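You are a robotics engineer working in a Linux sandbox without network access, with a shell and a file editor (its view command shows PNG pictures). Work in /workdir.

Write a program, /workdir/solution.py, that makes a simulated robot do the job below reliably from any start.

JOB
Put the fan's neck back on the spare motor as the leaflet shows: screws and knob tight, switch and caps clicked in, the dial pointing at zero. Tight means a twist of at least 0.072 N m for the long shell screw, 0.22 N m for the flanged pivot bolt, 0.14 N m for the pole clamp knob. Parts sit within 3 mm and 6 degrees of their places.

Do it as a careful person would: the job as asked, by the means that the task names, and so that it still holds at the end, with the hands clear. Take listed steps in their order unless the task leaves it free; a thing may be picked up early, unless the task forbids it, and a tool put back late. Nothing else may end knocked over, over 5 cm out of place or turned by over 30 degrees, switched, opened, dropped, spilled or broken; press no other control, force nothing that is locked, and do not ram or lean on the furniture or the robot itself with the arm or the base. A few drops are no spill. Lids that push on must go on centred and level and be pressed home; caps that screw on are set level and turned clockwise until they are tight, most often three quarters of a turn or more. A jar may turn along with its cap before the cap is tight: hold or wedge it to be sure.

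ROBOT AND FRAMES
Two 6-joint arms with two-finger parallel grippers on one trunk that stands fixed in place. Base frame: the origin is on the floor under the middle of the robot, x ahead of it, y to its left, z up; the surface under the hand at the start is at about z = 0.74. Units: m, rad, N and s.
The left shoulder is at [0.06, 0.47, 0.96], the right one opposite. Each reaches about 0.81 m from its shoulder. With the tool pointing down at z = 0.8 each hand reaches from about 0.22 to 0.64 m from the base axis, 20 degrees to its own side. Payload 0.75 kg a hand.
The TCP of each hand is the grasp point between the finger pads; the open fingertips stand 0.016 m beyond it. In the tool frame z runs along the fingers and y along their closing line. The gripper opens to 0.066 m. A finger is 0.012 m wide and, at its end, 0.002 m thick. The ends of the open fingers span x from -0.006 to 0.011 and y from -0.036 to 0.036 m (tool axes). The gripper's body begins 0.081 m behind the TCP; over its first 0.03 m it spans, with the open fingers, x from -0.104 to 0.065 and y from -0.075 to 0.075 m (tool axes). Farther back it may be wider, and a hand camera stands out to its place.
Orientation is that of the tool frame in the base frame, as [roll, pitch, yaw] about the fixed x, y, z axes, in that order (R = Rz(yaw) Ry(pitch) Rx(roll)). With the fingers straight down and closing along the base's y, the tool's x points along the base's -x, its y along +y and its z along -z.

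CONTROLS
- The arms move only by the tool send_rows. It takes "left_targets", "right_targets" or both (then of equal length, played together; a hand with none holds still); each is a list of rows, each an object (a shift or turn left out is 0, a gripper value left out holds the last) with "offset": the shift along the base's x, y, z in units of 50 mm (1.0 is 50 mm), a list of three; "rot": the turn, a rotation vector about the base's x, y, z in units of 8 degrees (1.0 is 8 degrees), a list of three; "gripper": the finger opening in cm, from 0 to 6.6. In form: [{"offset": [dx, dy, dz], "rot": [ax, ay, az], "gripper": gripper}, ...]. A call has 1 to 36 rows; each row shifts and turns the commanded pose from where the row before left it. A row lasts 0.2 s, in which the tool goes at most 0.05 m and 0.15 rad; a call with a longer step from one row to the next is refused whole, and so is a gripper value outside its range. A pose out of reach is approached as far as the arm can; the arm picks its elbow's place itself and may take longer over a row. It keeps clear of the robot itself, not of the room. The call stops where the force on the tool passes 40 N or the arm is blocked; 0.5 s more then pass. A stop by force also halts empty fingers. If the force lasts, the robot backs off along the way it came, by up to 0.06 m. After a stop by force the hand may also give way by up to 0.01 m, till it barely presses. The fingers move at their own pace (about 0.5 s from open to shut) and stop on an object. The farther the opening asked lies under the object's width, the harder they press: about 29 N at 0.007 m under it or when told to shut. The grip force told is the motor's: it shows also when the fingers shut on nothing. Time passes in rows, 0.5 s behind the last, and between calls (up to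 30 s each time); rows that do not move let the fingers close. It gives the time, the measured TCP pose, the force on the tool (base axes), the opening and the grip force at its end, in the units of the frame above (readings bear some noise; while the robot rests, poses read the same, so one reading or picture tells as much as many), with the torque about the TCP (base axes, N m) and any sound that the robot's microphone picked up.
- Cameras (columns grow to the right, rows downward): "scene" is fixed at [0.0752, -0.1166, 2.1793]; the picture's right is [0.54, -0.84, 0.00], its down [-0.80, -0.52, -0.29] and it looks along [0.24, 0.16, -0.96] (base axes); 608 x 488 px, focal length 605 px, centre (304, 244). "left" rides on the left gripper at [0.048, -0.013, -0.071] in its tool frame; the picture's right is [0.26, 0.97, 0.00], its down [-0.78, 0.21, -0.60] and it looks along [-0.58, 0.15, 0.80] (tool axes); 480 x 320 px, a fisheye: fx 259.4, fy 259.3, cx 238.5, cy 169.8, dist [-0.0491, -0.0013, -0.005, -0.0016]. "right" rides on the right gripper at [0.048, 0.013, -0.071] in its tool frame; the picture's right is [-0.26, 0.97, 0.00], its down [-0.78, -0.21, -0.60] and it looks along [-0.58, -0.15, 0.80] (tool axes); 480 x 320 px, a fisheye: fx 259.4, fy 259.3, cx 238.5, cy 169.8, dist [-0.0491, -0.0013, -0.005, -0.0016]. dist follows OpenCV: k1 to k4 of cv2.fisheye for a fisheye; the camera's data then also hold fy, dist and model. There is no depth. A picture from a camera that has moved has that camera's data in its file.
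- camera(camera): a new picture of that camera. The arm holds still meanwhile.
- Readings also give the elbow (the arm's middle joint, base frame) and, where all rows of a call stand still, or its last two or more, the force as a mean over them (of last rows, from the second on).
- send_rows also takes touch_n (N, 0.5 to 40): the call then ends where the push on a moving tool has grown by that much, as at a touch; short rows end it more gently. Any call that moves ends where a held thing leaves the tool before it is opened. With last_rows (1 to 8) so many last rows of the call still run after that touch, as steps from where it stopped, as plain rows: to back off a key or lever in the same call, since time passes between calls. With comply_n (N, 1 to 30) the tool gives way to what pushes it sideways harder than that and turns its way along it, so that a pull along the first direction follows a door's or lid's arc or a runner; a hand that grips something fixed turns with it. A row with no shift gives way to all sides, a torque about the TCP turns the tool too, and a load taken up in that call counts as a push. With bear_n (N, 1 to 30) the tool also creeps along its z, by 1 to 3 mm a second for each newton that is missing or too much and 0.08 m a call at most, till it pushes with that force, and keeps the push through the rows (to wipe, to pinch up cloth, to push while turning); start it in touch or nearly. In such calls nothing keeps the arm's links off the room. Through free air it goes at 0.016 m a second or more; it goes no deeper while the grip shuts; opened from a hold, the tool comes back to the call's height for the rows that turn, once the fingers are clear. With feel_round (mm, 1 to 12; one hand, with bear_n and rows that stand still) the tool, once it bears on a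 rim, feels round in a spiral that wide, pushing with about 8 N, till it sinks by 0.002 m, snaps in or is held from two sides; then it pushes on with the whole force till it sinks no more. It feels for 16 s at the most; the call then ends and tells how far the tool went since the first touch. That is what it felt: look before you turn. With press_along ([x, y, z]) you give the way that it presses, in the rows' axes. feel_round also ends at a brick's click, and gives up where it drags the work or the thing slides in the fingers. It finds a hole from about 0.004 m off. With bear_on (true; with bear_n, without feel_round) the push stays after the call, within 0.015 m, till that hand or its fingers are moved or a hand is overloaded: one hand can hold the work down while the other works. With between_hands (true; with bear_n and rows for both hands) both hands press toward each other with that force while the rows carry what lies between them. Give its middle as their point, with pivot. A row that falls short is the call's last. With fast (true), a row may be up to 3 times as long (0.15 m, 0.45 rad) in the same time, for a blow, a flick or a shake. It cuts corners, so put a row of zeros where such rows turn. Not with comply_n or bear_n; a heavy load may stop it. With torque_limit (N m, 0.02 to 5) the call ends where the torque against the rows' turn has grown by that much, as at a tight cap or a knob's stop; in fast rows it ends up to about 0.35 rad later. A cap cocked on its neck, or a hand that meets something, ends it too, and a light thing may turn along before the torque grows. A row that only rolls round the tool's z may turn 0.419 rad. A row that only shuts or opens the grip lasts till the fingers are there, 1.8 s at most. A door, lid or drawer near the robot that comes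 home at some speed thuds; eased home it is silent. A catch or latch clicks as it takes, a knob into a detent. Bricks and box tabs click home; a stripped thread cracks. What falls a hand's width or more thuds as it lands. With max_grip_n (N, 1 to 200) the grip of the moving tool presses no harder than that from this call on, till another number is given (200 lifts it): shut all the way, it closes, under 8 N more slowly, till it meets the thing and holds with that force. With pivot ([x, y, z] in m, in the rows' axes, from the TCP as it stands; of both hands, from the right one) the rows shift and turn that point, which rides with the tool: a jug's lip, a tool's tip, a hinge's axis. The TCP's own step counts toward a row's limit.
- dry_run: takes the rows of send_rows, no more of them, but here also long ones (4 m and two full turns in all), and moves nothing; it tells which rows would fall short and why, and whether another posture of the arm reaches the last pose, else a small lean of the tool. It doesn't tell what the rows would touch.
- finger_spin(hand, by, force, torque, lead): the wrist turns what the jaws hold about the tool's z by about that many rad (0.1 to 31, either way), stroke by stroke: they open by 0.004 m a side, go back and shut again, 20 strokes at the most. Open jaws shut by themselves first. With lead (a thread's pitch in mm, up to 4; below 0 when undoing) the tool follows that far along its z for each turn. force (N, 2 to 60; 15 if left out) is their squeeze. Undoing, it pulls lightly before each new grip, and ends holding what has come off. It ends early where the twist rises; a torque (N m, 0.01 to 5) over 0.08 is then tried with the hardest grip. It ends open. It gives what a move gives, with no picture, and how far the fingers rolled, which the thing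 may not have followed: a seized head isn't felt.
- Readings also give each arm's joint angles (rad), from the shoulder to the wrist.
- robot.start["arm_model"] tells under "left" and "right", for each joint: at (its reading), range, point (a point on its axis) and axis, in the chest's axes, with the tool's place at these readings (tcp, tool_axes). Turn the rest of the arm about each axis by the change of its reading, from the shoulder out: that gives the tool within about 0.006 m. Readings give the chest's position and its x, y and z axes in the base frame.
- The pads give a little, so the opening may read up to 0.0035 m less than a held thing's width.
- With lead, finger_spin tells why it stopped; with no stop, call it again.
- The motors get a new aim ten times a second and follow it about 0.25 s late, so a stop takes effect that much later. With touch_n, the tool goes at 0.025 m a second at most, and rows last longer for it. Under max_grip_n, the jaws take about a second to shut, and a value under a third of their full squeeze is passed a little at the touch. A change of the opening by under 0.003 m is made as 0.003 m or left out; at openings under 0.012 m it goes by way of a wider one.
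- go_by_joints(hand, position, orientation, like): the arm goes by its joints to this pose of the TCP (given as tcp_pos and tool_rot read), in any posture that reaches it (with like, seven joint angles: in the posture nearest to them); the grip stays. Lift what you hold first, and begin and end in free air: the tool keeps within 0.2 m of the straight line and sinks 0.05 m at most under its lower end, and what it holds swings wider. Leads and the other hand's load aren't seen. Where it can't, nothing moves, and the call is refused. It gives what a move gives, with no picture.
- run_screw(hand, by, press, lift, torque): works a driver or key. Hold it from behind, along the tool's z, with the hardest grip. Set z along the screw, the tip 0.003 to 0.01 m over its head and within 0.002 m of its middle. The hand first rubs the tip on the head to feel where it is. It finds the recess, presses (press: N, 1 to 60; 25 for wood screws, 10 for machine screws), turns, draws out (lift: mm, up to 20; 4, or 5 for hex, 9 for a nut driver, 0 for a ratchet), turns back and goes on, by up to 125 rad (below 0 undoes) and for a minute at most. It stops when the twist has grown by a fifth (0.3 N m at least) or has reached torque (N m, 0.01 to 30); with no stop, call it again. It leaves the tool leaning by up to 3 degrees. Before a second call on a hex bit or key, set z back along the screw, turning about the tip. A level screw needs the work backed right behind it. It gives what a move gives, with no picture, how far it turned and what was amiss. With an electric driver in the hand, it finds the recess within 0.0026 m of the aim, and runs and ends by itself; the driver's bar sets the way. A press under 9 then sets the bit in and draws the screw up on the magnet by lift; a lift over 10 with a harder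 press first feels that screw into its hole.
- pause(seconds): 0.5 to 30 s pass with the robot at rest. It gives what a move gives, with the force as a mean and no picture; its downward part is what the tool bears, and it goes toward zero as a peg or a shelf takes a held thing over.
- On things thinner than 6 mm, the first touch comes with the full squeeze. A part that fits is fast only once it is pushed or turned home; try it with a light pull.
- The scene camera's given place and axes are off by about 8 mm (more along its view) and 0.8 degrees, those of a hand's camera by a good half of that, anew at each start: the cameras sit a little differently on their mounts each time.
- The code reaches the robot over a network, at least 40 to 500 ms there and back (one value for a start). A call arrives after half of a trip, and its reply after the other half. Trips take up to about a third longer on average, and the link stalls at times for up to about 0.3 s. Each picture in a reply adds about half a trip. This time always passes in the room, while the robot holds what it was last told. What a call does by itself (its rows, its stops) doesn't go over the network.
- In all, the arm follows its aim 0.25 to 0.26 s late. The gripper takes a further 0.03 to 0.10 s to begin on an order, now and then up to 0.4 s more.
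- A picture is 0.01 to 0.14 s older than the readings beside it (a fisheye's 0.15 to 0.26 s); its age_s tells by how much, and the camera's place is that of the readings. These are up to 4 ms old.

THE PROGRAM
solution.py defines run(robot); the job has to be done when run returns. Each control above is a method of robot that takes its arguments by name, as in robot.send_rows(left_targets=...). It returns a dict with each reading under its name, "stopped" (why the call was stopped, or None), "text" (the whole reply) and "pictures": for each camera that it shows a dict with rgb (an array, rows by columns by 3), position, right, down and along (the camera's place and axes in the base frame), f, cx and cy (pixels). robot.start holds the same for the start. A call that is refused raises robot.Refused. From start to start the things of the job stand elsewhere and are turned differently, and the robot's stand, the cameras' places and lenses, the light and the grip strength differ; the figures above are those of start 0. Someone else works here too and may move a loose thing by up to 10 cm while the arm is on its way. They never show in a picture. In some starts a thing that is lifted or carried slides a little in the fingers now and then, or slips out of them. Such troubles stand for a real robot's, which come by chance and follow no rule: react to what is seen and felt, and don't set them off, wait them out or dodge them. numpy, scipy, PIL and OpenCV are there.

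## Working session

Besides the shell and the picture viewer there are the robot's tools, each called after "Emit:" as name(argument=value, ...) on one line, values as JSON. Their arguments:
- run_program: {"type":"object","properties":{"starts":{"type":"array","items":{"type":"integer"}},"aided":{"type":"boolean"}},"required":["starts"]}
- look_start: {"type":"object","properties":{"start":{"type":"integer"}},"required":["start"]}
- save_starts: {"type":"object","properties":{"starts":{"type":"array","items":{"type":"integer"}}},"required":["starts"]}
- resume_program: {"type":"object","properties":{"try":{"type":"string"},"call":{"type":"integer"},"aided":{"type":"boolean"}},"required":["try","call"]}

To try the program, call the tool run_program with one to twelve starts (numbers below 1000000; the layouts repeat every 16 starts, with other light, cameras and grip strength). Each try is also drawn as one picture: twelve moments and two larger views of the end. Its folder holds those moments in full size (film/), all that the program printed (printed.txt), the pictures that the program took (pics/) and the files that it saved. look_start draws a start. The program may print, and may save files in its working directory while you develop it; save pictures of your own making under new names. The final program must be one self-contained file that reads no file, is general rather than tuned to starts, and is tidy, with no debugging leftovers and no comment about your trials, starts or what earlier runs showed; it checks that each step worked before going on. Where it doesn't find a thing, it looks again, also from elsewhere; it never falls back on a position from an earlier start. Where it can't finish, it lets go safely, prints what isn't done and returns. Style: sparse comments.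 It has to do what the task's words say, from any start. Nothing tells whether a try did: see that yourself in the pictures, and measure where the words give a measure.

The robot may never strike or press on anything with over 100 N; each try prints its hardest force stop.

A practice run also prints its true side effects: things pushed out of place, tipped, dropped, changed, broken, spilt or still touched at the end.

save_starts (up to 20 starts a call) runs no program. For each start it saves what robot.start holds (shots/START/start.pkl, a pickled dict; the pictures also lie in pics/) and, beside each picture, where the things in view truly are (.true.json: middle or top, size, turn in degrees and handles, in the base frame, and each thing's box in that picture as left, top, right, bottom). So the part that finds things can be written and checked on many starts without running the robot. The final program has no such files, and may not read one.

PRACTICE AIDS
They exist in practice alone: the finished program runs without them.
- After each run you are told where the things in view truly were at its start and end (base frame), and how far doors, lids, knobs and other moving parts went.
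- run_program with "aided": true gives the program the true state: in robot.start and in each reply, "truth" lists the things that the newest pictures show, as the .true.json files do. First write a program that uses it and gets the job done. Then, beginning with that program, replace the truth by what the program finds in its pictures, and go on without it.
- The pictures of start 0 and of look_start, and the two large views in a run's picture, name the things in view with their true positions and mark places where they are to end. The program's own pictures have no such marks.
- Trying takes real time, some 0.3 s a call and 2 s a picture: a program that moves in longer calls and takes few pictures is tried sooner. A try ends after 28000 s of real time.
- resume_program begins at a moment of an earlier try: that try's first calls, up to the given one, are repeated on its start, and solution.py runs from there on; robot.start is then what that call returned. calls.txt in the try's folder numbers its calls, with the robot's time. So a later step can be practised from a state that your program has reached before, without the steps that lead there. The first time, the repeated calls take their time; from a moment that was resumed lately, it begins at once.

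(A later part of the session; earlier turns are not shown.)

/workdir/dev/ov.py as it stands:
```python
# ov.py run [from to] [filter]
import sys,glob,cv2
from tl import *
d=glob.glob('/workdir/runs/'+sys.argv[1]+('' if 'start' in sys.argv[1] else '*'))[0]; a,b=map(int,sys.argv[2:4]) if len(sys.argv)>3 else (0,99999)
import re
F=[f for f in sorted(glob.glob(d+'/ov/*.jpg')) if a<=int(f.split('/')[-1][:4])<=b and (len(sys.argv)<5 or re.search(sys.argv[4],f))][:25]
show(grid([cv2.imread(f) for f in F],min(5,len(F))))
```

```bash
cd /workdir; cut -c1-230 runs/031_start52/log.txt; cd dev; python ov.py 031_start52 0 9999 shot
```

```text
406 536s STEP bolt real 1 cpu 1
406 536s STEP turn_bolt real 1 cpu 1
409 538s grasp screwdriver n 422 score 0.55 moved 0.3,0.1,0.0 -0.3,-0.0,0.9 est-true 5.1,-0.6,1.2 tilt 1/87 yaw -13/174.0 0.55 0.55
413 543s grasp screwdriver n 437 score 0.57 moved 0.1,-0.0,0.1 0.0,-0.1,0.2 est-true 3.5,4.3,0.3 tilt 0/87 yaw 47/-136.0 0.57 0.57
413 543s tip -1.6,-0.4,152.4
415 546s settled 0.1,0.2,3.4 rot -0.2,-0.4,-0.0 F 18.8,-6.4,2.0 w 30.6 z 241.4
   s 1.0,-0.2,5.6 Fz2;   s 0.9,1.3,3.3 Fz2;   s 0.4,0.5,3.0 Fz1;   s 0.4,0.5,3.0 Fz5;   s 0.4,0.5,3.0 Fz8;   s 0.7,1.4,3.0 Fz8;422 551s q5 -59 lag 0.009 Tz 0.03 F -7.5,2.8,8.2 0.7,1.4,-2.0 w 30.6 50.00 -133.00
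424 552s q5 -55 lag 0.083 Tz 0.15 F -6.4,2.3,10.4 0.8,1.3,-2.0 w 30.6 48.00 -138.00
425 553s q5 -51 lag 0.149 Tz 0.09 F -12.2,4.9,7.7 0.9,1.1,-2.7 w 30.6 45.00 -143.00
426 554s q5 -47 lag 0.167 Tz 0.21 F -8.0,2.6,9.0 1.0,1.0,-2.7 w 30.6 41.00 -149.00
427 555s q5 -42 lag 0.214 Tz 0.20 F -5.2,3.5,9.3 1.0,0.9,-2.7 w 30.6 37.00 -154.00
428 556s q5 -38 lag 0.307 Tz 0.30 F -5.5,2.3,8.0 1.0,0.7,-2.7 w 30.6 33.00 -158.00
429 556s q5 -38 lag 0.307 Tz 0.30 F -5.5,2.3,8.0 1.0,0.7,-2.7 w 30.6 33.00 -158.00
430 557s q5 -38 lag -0.025 Tz -0.01 F -5.2,2.3,-5.0 0.8,0.8,-2.1 w 30.6 32.00 -158.00
434 561s grasp screwdriver n 436 score 0.58 moved 0.9,0.5,0.1 0.6,-1.1,-0.1 est-true 3.4,3.9,0.7 tilt 8/92 yaw 47/-38.0 0.58 0.60
434 561s tip -4.7,-1.1,152.3
436 563s settled 0.4,0.1,3.3 rot -0.1,-0.4,0.3 F 12.3,-4.6,2.5 w 30.5 z 239.5
   s 0.8,0.7,5.4 Fz4;   s -0.6,0.4,3.5 Fz-1;   s -1.2,0.7,3.4 Fz4;   s -0.6,0.4,3.5 Fz8;   s -0.2,1.3,3.5 Fz7;   s -0.5,1.4,2.5 Fz10;443 568s q5 -60 lag -0.002 Tz 0.10 F -3.3,1.4,10.1 -0.5,1.4,-2.5 w 30.5 32.00 -29.00
445 569s q5 -56 lag 0.045 Tz 0.08 F -6.9,2.8,8.7 -0.2,1.0,-1.9 w 30.5 32.00 -30.00
446 570s q5 -51 lag 0.026 Tz 0.12 F -8.0,3.8,9.8 0.4,1.0,-1.7 w 30.5 32.00 -31.00
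447 571s q5 -47 lag 0.073 Tz 0.17 F 0.1,0.7,12.2 1.3,0.6,-2.4 w 30.5 34.00 -32.00
448 572s q5 -42 lag 0.073 Tz 0.09 F -10.5,4.0,7.3 1.0,0.0,-2.2 w 30.5 34.00 -32.00
   s 0.4,0.2,1.8 Fz9;450 574s q5 -39 lag 0.296 Tz 0.29 F -4.2,2.0,9.5 0.9,0.8,-2.6 w 30.5 31.00 -32.00
451 575s q5 -35 lag 0.361 Tz 0.35 F -10.7,3.9,6.8 1.6,0.2,-2.5 w 30.5 27.00 -32.00
452 576s q5 -30 lag 0.407 Tz 0.41 F -9.5,3.3,7.0 2.8,0.7,-1.8 w 30.5 23.00 -33.00
453 576s q5 -30 lag 0.407 Tz 0.41 F -9.5,3.3,7.0 2.8,0.7,-1.8 w 30.5 23.00 -33.00
454 577s q5 -31 lag 0.030 Tz 0.09 F 9.4,-3.5,3.7 3.7,0.4,-1.6 w 30.5 23.00 -36.00
458 581s grasp screwdriver n 423 score 0.59 moved 0.7,0.5,0.2 0.6,-1.0,0.1 est-true 3.7,4.3,0.9 tilt 15/96 yaw 48/-24.0 0.59 0.59
458 581s tip -7.6,-1.5,152.1
465 588s settled 0.3,-0.0,3.1 rot -0.0,-0.4,-0.1 F 2.4,-1.2,0.4 w 30.4 z 235.5
   s 1.4,-0.4,6.9 Fz3;   s 2.1,-0.7,5.0 Fz5;   s 1.2,-0.0,4.3 Fz5;   s 1.4,0.7,4.3 Fz3;   s 1.8,0.6,4.7 Fz6;   s 0.9,0.9,3.6 Fz4;   s 0.9,0.9,3.6 Fz10;473 594s q5 -60 lag -0.012 Tz 0.08 F -6.5,2.0,9.6 0.9,0.9,-1.4 w 30.4 23.00 -23
475 595s q5 -56 lag 0.034 Tz 0.13 F -10.3,4.9,8.4 1.2,0.7,-1.7 w 30.4 23.00 -23.00
476 596s q5 -51 lag 0.062 Tz 0.15 F -9.8,4.8,8.6 2.1,0.5,-0.9 w 30.4 23.00 -23.00
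477 597s q5 -47 lag 0.062 Tz 0.12 F -7.5,4.2,9.5 2.6,0.8,-0.9 w 30.4 23.00 -23.00
478 598s q5 -42 lag 0.072 Tz 0.17 F -8.2,4.3,10.1 2.7,0.9,-1.7 w 30.4 23.00 -23.00
479 599s q5 -37 lag 0.006 Tz 0.15 F -6.7,2.5,10.3 3.1,1.1,-1.7 w 30.4 23.00 -23.00
480 600s q5 -33 lag 0.053 Tz 0.17 F -8.4,3.5,13.9 3.6,-0.3,-1.3 w 30.4 23.00 -23.00
481 601s q5 -30 lag 0.323 Tz 0.35 F -7.3,3.0,8.0 3.7,-0.2,-1.3 w 30.4 20.00 -22.00
482 602s q5 -27 lag 0.546 Tz 0.56 F -10.5,4.5,7.2 3.8,-0.3,-1.3 w 30.4 18.00 -23.00
483 602s q5 -27 lag 0.546 Tz 0.56 F -10.5,4.5,7.2 3.8,-0.3,-1.3 w 30.4 18.00 -23.00
484 603s q5 -27 lag -0.040 Tz -0.02 F -1.1,0.2,-1.2 4.0,0.2,-1.3 w 30.4 17.00 -23.00
484 603s RESULT bolt est-true 0.0,0.0,-0.0 tilt 0/0 yaw -2/17.0
484 603s STEP end real 153 cpu 2
```

```bash
cd /workdir; cat src/h_search.py
```

```text
# ---------------------------------------------------------------- looking for things

HIGH_VIEWS = ((0.33, 0.20, -10, 15), (0.42, 0.36, -80, 10), (0.50, 0.22, -150, 25), (0.33, 0.06, 40, 10))


def pointing(T, pictures):
    """The dial's pose, turned so that its x axis lies along the white stripe."""
    turns = spun(2, np.arange(0, 360, 3) * DEG)
    spokes = (T @ turns @ np.array([[r * MM, 0, 23 * MM, 1] for r in (6, 8, 10, 12, 14)]).T).transpose(0, 2, 1)[..., :3]
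    brightness = np.zeros(len(turns))
    for picture in pictures:
        uv = picture.project(apply(inv(picture.T), spokes)).astype("f4")
        blue = cv2.remap(picture.rgb, uv, None, cv2.INTER_LINEAR)[..., 2].astype(float)
        brightness += np.median(blue - np.maximum(np.roll(blue, 7, 0), np.roll(blue, -7, 0)), 1)
    return T @ turns[brightness.argmax()]


def template(shape, rest):
    """Points in a resting shape, and points of free air beside it; thin limbs get more than their share."""
    step = np.clip(shape.radius / 20, 1.2 * MM, 2.5 * MM)
    corners = apply(rest, list(itertools.product(*zip(shape.low, shape.high))))
    plan = lattice(corners.min(0) - 9 * MM, corners.max(0) + 9 * MM, step) * [1, 1, 0]
    points = plan[:, :, None] + np.arange(step / 2, corners[:, 2].max(), step)[:, None] * EZ
    solid = shape.distance(apply(inv(rest), points)) < 0
    aside = ndimage.distance_transform_edt(~solid.any(2))[..., None] * step
    beside = (aside > 3.5 * MM) & (ndimage.distance_transform_edt(~solid) * step < 7.5 * MM)
    bulk = ndimage.gaussian_filter(solid * 1.0, 4 * MM / step)
    order = np.random.default_rng(0).exponential(size=solid.shape) * np.where(solid, bulk, 1)
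    return [points[where][order[where].argsort()[:int(4000 * shape.radius)]] for where in (solid, beside)]


@functools.cache
def templates(part):
    rests = [pose(apply(rest, part.shape.middle) * [-1, -1, 0]) @ rest for rest in part.rests]
    return [(rest, template(part.shape, rest)) for rest in rests]


class Volume:
    """Voxels over the table, with the share to which pictures show something there, its redness and its brightness."""

    STEP, LEVELS = 2.5 * MM, 30

    def __init__(self, ground, pictures, wood, things):
        self.ground, self.views = ground, []
        for picture in pictures:
            depth = picture.depth_map(wood, things)
            _, bare, far = picture.pixels(ground[::4, ::4].reshape(-1, 3), depth)
            if len(far) > 30:
                self.views.append((picture, depth, picture.tints(bare)))
        rough = self.sample(ground[::2, ::2, None] + np.array([3, 10, 20])[:, None] * MM * EZ)[..., 0].max(-1)
        rough = cv2.resize(rough, None, fx=2, fy=2)[:ground.shape[0], :ground.shape[1]]
        near = ndimage.distance_transform_edt(rough < 0.2) * self.STEP + (ground[..., 2] > TABLE + 47 * MM)
        self.places = np.c_[np.argwhere(near < 10 * MM), ((ground[near < 10 * MM, 2] - TABLE) / self.STEP).round().astype(int)]
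        feet = ground[near < 16 * MM] * [1, 1, 0] + TABLE * EZ
        self.voxels = np.zeros((*ground.shape[:2], self.LEVELS, 3), "f4")
        self.voxels[near < 16 * MM] = self.sample(feet[:, None] + (np.arange(self.LEVELS)[:, None] + 0.5) * self.STEP * EZ, 0.4)

    def sample(self, points, unseen=0.0):
        flat = points.reshape(-1, 3)
        sums, weights = np.zeros((len(flat), 3), "f4"), np.full(len(flat), 0.03, "f4")
        sums[:, 0] = weights * (1 - unseen) ** 2
        for picture, depth, tints in self.views:
            ids, pixels, far = picture.pixels(flat, depth)
            values, weight = tints[pixels], np.minimum(0.22 / far, 1) ** 3
            values[:, 0] = (1 - values[:, 0]) ** 2
            sums[ids] += values * weight[:, None]
            weights[ids] += weight
        sums /= weights[:, None]
        sums[:, 0] = 1 - np.sqrt(sums[:, 0])
        return sums.reshape(points.shape)

    def merits(self, part, points):
        """For each place, how well a template laid there agrees with what shows."""
        strides = np.array([self.voxels.shape[1] * self.LEVELS, self.LEVELS, 1])
        voxels, places = self.voxels.reshape(-1, 3), (self.places @ strides)[:, None]
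        inner, outer = (np.floor(p / self.STEP + [0.5, 0.5, 0]).astype(int) @ strides for p in points)
        first = voxels.take(places + inner[:16], 0, mode="clip").mean(1)
        merits = 1 / (1 + (((first[:, 1:] - part.colour) / [0.3, 1.5]) ** 2).sum(1) ** 2)
        likely = merits * first[:, 0] > 0.15
        inside, outside = (voxels.take(3 * (places[likely] + offsets), mode="clip").mean(1) for offsets in (inner, outer))
        merits[likely] *= inside - outside
        return merits * likely

    def guesses(self, part, count):
        """The likeliest poses of a part in each way that it can rest, each with its template."""
        for rest, points in templates(part) if len(self.places) else ():
            fold = part.fold if abs(rest[2, 2]) > 0.99 else 1
            yaws = np.arange(0, 360 / fold, 15 if part.shape.radius < 0.05 else 6)
            merits = np.array([self.merits(part, [apply(turn(EZ, yaw), p) for p in points]) for yaw in yaws])
            least = max(0.1, 0.35 * merits.max())
            for _ in range(count):
                i, j = np.unravel_index(merits.argmax(), merits.shape)
                near = np.linalg.norm(self.places[:, :2] - self.places[j, :2], axis=1) * self.STEP < max(part.shape.radius, 22 * MM)
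                for opposite in range(1 + (fold == 1)):
                    if opposite:
                        i, j = np.unravel_index((merits * near * (np.abs(wrap(yaws - yaws[i])) > 70)[:, None]).argmax(), merits.shape)
                    if merits[i, j] > least:
                        yield pose(self.ground[tuple(self.places[j, :2])]) @ turn(EZ, yaws[i]) @ rest, [apply(inv(rest), p) for p in points]
                merits[:, near] = 0

    def showing(self, point, count=4):
        """The pictures that show a point from nearest."""
        found = [p for p, depth, _ in self.views if len(p.pixels(point[None], depth)[0])]
        return sorted(found, key=lambda p: norm(p.T[:3, 3] - point))[:count]


class Search(Hands):
    def register(self, arm, pictures):
        """Finds the cradle in an arm's first pictures and calibrates the arm on it; tells whether they agree."""
        if self.bench.T is None:
            guesses = [pose(p) for p in lattice((0.43, -0.02), (0.56, 0.41), 0.06).reshape(-1, 3)]
        else:
            guesses = [self.bench.T @ shift(x, y) for x, y in ((0, 0), (30, 0), (-30, 0), (0, 30), (0, -30))]
        for yaw in (0, -12, 12, -24, 24):
            fits = [(arm.compare(p, self.bench.shape, T @ turn(EZ, yaw), [], **WIDE_SEARCH), p) for p in pictures for T in guesses]
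            fit, best = max(fits, key=lambda found: (found[0].score - 0.2) * found[0].count ** 0.5)
            note("register", fit.score, fit.count, np.array(sorted([f.score * 100 for f, _ in fits if f.count > 100])[::-1]))
            if fit.score > 0.3 and fit.count > 150:
                break
        else:
            return False
        first = self.bench.T is None
        if first:
            self.bench.T = pose([*fit.T[:2, 3], TABLE]) @ turn(EZ, heading(fit.T[:3, 0]))
        agreed = arm.learn(best, self.bench.T, fit) + sum(self.sight_bench(p) for p in pictures if p is not best)
        for _ in range(3 * first):
            self.bench.T = arm.recentre() @ self.bench.T
        self.driver.T = self.bench.T @ DRIVER_HOLE
        return agreed >= 3

    def volume(self, pictures, low, high):
        return Volume(self.floor(lattice(low, high, Volume.STEP)), pictures, (self.wood, self.bench.T), self.things())

    def find_leaflet(self, pictures):
        """Slides the leaflet's foot about till it covers no wood and has wood before and beside it."""
        rough, self.leaflet.T = self.leaflet.T, None
        low = rough[:2, 3] - (0.2, 0.32)
        volume = self.volume(pictures, low, low + (0.36, 0.5))
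        covered = volume.sample(volume.ground, 0.5)[..., 0]
        guesses = np.array([rough @ shift(x, y) @ turn(EZ, a) for x in range(-10, 150, 6) for y in range(-50, 70, 10) for a in range(-16, 17, 2)])
        merits = 0
        for sign, x, y in ((1, -90, -202), (-1, -103, -218)):
            points = np.vstack([line((x, y, 0), (x, 100, 0), 8), line((x, y, 0), (0, y, 0), 8)])[:, :3]
            cells = ((guesses[:, :2, :3] @ points.T + guesses[:, :2, 3:] - low[:, None]) / Volume.STEP).transpose(1, 0, 2)
            merits = merits + sign * ndimage.map_coordinates(covered, cells, order=0, cval=0.5).mean(1)
        note("leaflet", merits.max())
        self.leaflet.T, self.leaflet.sure = guesses[merits.argmax()] if merits.max() > 0.3 else rough, True

    def identify(self, parts, volume):
        """Gives each of the parts the pose that the pictures bear out best, if any."""
        found = []
        for part in parts:
            guesses = list(volume.guesses(part, 3 + 12 // len(parts) if part.shape.radius < 0.05 else 3))
            if part is self.parts["knob"]:
                guesses += [(self.bench.T @ KNOB_HOLE @ turn(EZ, a), template(part.shape, np.eye(4))) for a in (0, 22)]
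            for T, (inner, outer) in guesses:
                views = volume.showing(apply(T, part.shape.middle) + 8 * MM * EZ)
                if part is self.parts["dial"]:
                    T = pointing(T, views)
                fit = Fit(part.shape, T, part.doubt(T, (2.5, 2.5, 0.7), (0.7, 0.7, 10)), views, self.things(), (2, 1))
                if fit.count > 90 and fit.score > 0.17:
                    filled = volume.sample(apply(fit.T, np.vstack([inner, outer])), 0.4)[:, 0]
                    merit = filled[:len(inner)].mean() - filled[len(inner):].mean()
                    found.append(((fit.score - 0.12) * fit.count ** 0.3 + 2 * merit, part, fit, views))
        note("found", found)
        for worth, part, fit, views in sorted(found, key=lambda f: -f[0]):
            if part.T is None and worth > 1.25 and not self.clashes(part, fit.T):
                leaning = Fit(part.shape, fit.T, part.doubt(fit.T, (1.5, 1.5, 2.5), (12, 12, 5)), views, self.things(), (2, 1, 1))
                part.T, part.sure = leaning.T if leaning.score > 1.2 * fit.score else fit.T, worth > 2.1

    def locate(self, pictures, low, high):
        """Looks in a patch of the table for all parts that have no pose: the big ones first, the faint steel ones last."""
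        for wanted in ((WHITE,), (BLACK, GREY, RED, BROWN, ORANGE), (STEEL,)):
            parts, before = [], None
            while parts != before:
                before, parts = parts, [p for p in self.parts.values() if p.T is None and p.colour in wanted]
                if parts and parts != before:
                    self.identify(parts, self.volume(pictures, low, high))

    def find_screws(self, pictures):
        for key, hole in SCREW_HOLES.items():
            part, T = self.parts[key], self.bench.T @ hole
            if part.T is None:
                nearest = sorted(pictures, key=lambda p: norm(p.T[:3, 3] - T[:3, 3]))[:8]
                fit = Fit(part.shape, T, part.doubt(T, 0.7, 0.5), nearest, self.things())
                note("screw", fit.score, fit.count)
                if fit.score > 0.18 and fit.count > 30:
                    part.T, part.sure = T, True

    def clashes(self, part, T):
        """Whether a part at that pose would share its place with another."""
        def covers(a, A, b, B):
            gap = apply(inv(A) @ B, b.middle) - a.middle
            return norm(gap) < 12 * MM or (np.abs(gap) < 0.4 * (a.high - a.low)).all()

        others = [(p.shape, p.T) for p in self.parts.values() if p.T is not None and p.shape.radius < 0.05]
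        return any(covers(part.shape, T, *other) or covers(*other, part.shape, T) for other in others)

    def floor(self, points):
        """The points, moved up or down onto the table or the fixture that stands there."""
        local = apply(inv(self.bench.T), points.reshape(-1, 3)) * [1, 1, 0]
        origin = local.mean(0) + 8 * EZ
        rays = unit(local - origin)
        depth = np.minimum(self.bench.shape.hit(origin, rays), -8 / rays[:, 2])
        return apply(self.bench.T, origin + rays * depth[:, None]).reshape(points.shape)

    def viewpoints(self, low, high, count=220):
        """Pairs of an arm and joint values from which its camera can safely look down on a patch."""
        found = []
        for arm in self.arms:
            draws = self.random.uniform([*low - 0.06, TABLE + 0.08, -np.pi, -0.5, -0.45], [*high + 0.03, TABLE + 0.25, np.pi, 0.8, 0.45], (3000, 6))
            tools = spun(2, draws[:, 3]) @ spun(1, draws[:, 4]) @ spun(0, draws[:, 5]) @ DOWN
            tools[:, :3, 3] = draws[:, :3]
            q = arm.joints(tools)
            q = q[arm.allows(q) & (arm.stretch(q) < REACH - 15 * MM) & (np.abs(q[:, 5]) < 2.6) & (np.abs(q[:, 3]) < 1)][:2 * count]
            if len(q):
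                found += [(arm, v) for v in q[self.clearance(arm, q, WIDEST, self.things(), enough=30 * MM) > 29 * MM][:count]]
        return found

    def coverage(self, arm, q, cells, sharp):
        """How well a picture from there would show each of the cells: fully from the distance `sharp` or nearer."""
        picture = copy.copy(arm.lens)
        picture.q, picture.width, picture.blockers = q, WIDEST, []
        arm.place(picture)
        X, rays = apply(inv(picture.T), cells), cells - picture.T[:3, 3]
        distance = np.linalg.norm(X, axis=1)
        worth = np.minimum((sharp / distance) ** 2, 1) * -rays[:, 2] / distance * picture.inside(picture.project(X), 20) * (distance < 0.42)
        ids = np.flatnonzero(worth)
        for aside in (-6 * MM, 6 * MM):
            worth[ids] *= ~picture.hidden(X[ids] + aside * EX, self.things(self.leaflet))
        return worth

    def tour(self, cells, need, count, sharp):
        """Takes pictures that between them show the cells in need, and lessens the need by what they show."""
        pool = self.viewpoints(cells[need > 0, :2].min(0), cells[need > 0, :2].max(0))
        worths = np.array([self.coverage(arm, q, cells, sharp) for arm, q in pool])
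        eyes = np.array([arm.eye(q)[:3, 3] for arm, q in pool])
        chosen, fresh, pictures = [], np.ones(len(pool)), []
        for _ in range(min(count, len(pool))):
            best = int(((worths @ need + 1e-6) * fresh).argmax())
            chosen.append(pool[best])
            need *= 1 - 0.7 * worths[best]
            fresh = np.minimum(fresh, np.linalg.norm(eyes - eyes[best], axis=1) / 0.1)
        while chosen:
            chosen.sort(key=lambda view: (view[0] is not self.busy, np.abs(view[1] - view[0].q) @ [3, 3, 3, 1, 1, 1]))
            arm, q = chosen.pop(0)
            try:
                self.go(arm, arm.true(q), WIDEST)
            except Trouble as trouble:
                note("TROUBLE", trouble)
            pictures.append(self.look(arm))
        for picture in pictures:
            picture.arm.place(picture)
        return pictures

    def patch(self, middle, size):
        """The corners of a square about a point, cut to the part of the table where things can lie, and cells on it."""
        corners = apply(self.bench.T, np.array([[TOP[0][0], -620, 0], [230, 540, 0]]) * MM)[:, :2]
        middle = np.clip(middle[:2], *corners)
        low, high = np.clip([middle - size, middle + size], *corners)
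        cells = self.floor(lattice(low, high, 0.01 + 0.01 * min(size, 0.6))).reshape(-1, 3)
        return low, high, cells[cells[:, 2] < TABLE + 47 * MM] + 8 * MM * EZ

    def seek(self, wanted, middle, size, count, pictures=()):
        """Looks over a patch till the wanted parts are found, then more closely at whatever else shows there."""
        low, high, cells = self.patch(middle, size)
        need = np.exp(-(np.linalg.norm(cells - middle, axis=1) / size) ** 2)
        pictures = [*pictures, *self.tour(cells, need, count, 0.25)]
        if not self.leaflet.sure:
            self.find_leaflet(pictures)
        for again in (True, True, False):
            for picture in pictures:
                picture.arm.place(picture)
            self.find_screws(pictures)
            self.locate(pictures, low, high)
            doubtful = [part for part in wanted if part.T is None or not part.sure]
            if not again or not doubtful:
                break
            if all(part.T is not None for part in doubtful):
                spots = np.array([apply(part.T, part.shape.middle) + 5 * MM * EZ for part in doubtful])
                pictures += self.tour(spots, np.ones(len(spots)), 1 + len(spots), 0.14)
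                for part in doubtful:
                    part.T = None
                self.locate(pictures, low, high)
                if all(part.T is not None for part in doubtful):
                    break
            unexplained = self.volume(pictures, low, high).voxels[..., 0].max(2)
            index = ((cells[:, :2] - low) / Volume.STEP).T
            need += ndimage.map_coordinates(ndimage.maximum_filter(unexplained, 5), index, order=0) > 0.45
            pictures += self.tour(cells, need, 2 + count // 3, 0.18)
        return all(part.T is not None for part in wanted)

    def regain(self, part):
        """Finds a part that has been moved or dropped, and checks on its loose neighbours."""
        middle = apply(self.bench.T if part.T is None else part.T, part.shape.middle)
        for size, count in ((0.14, 3), (0.3, 6), (1.2, 14)):
            low, high, _ = self.patch(middle, size)
            before = {p: p.T for p in self.parts.values()
                      if p is part or p.T is not None and not p.fitted and np.all((p.T[:2, 3] > low + 0.03) & (p.T[:2, 3] < high - 0.03))}
            for p in before:
                p.T = None
            found = self.seek([part], middle, size, count)
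            for p, T in before.items():
                if p.T is None:
                    p.T = T
            if found:
                return
        raise Trouble(f"the {part.name} can't be found")

    def survey(self):
        """Calibrates both arms on the cradle and finds all parts."""
        for arm in self.arms:
            arm.jump(self.parked(arm))
        pictures = self.calibrate(self.arms[0], 1) + self.calibrate(self.arms[1], -1)
        self.leaflet.T = self.bench.T @ shift(140, 340)
        self.seek(list(self.parts.values()), apply(self.bench.T, [-0.08, -0.15, 0]), 0.75, 14, pictures)

    def calibrate(self, arm, side):
        known = self.bench.T
        for aside in (0, -0.05, 0.05):
            pictures = []
            for x, y, yaw, lean in HIGH_VIEWS:
                self.go(arm, pose([x, side * (y + aside), TABLE + 0.28]) @ turn(EZ, side * yaw + 400 * aside) @ turn(EY, lean) @ DOWN, WIDEST)
                pictures.append(arm.picture())
                note("fingers", arm.sight_fingers(pictures[-1]).score)
            for picture in pictures:
                arm.place(picture)
            if self.register(arm, pictures):
                return pictures
            arm.forget()
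            self.bench.T = known
        raise Trouble("the cradle with the motor can't be found")
```

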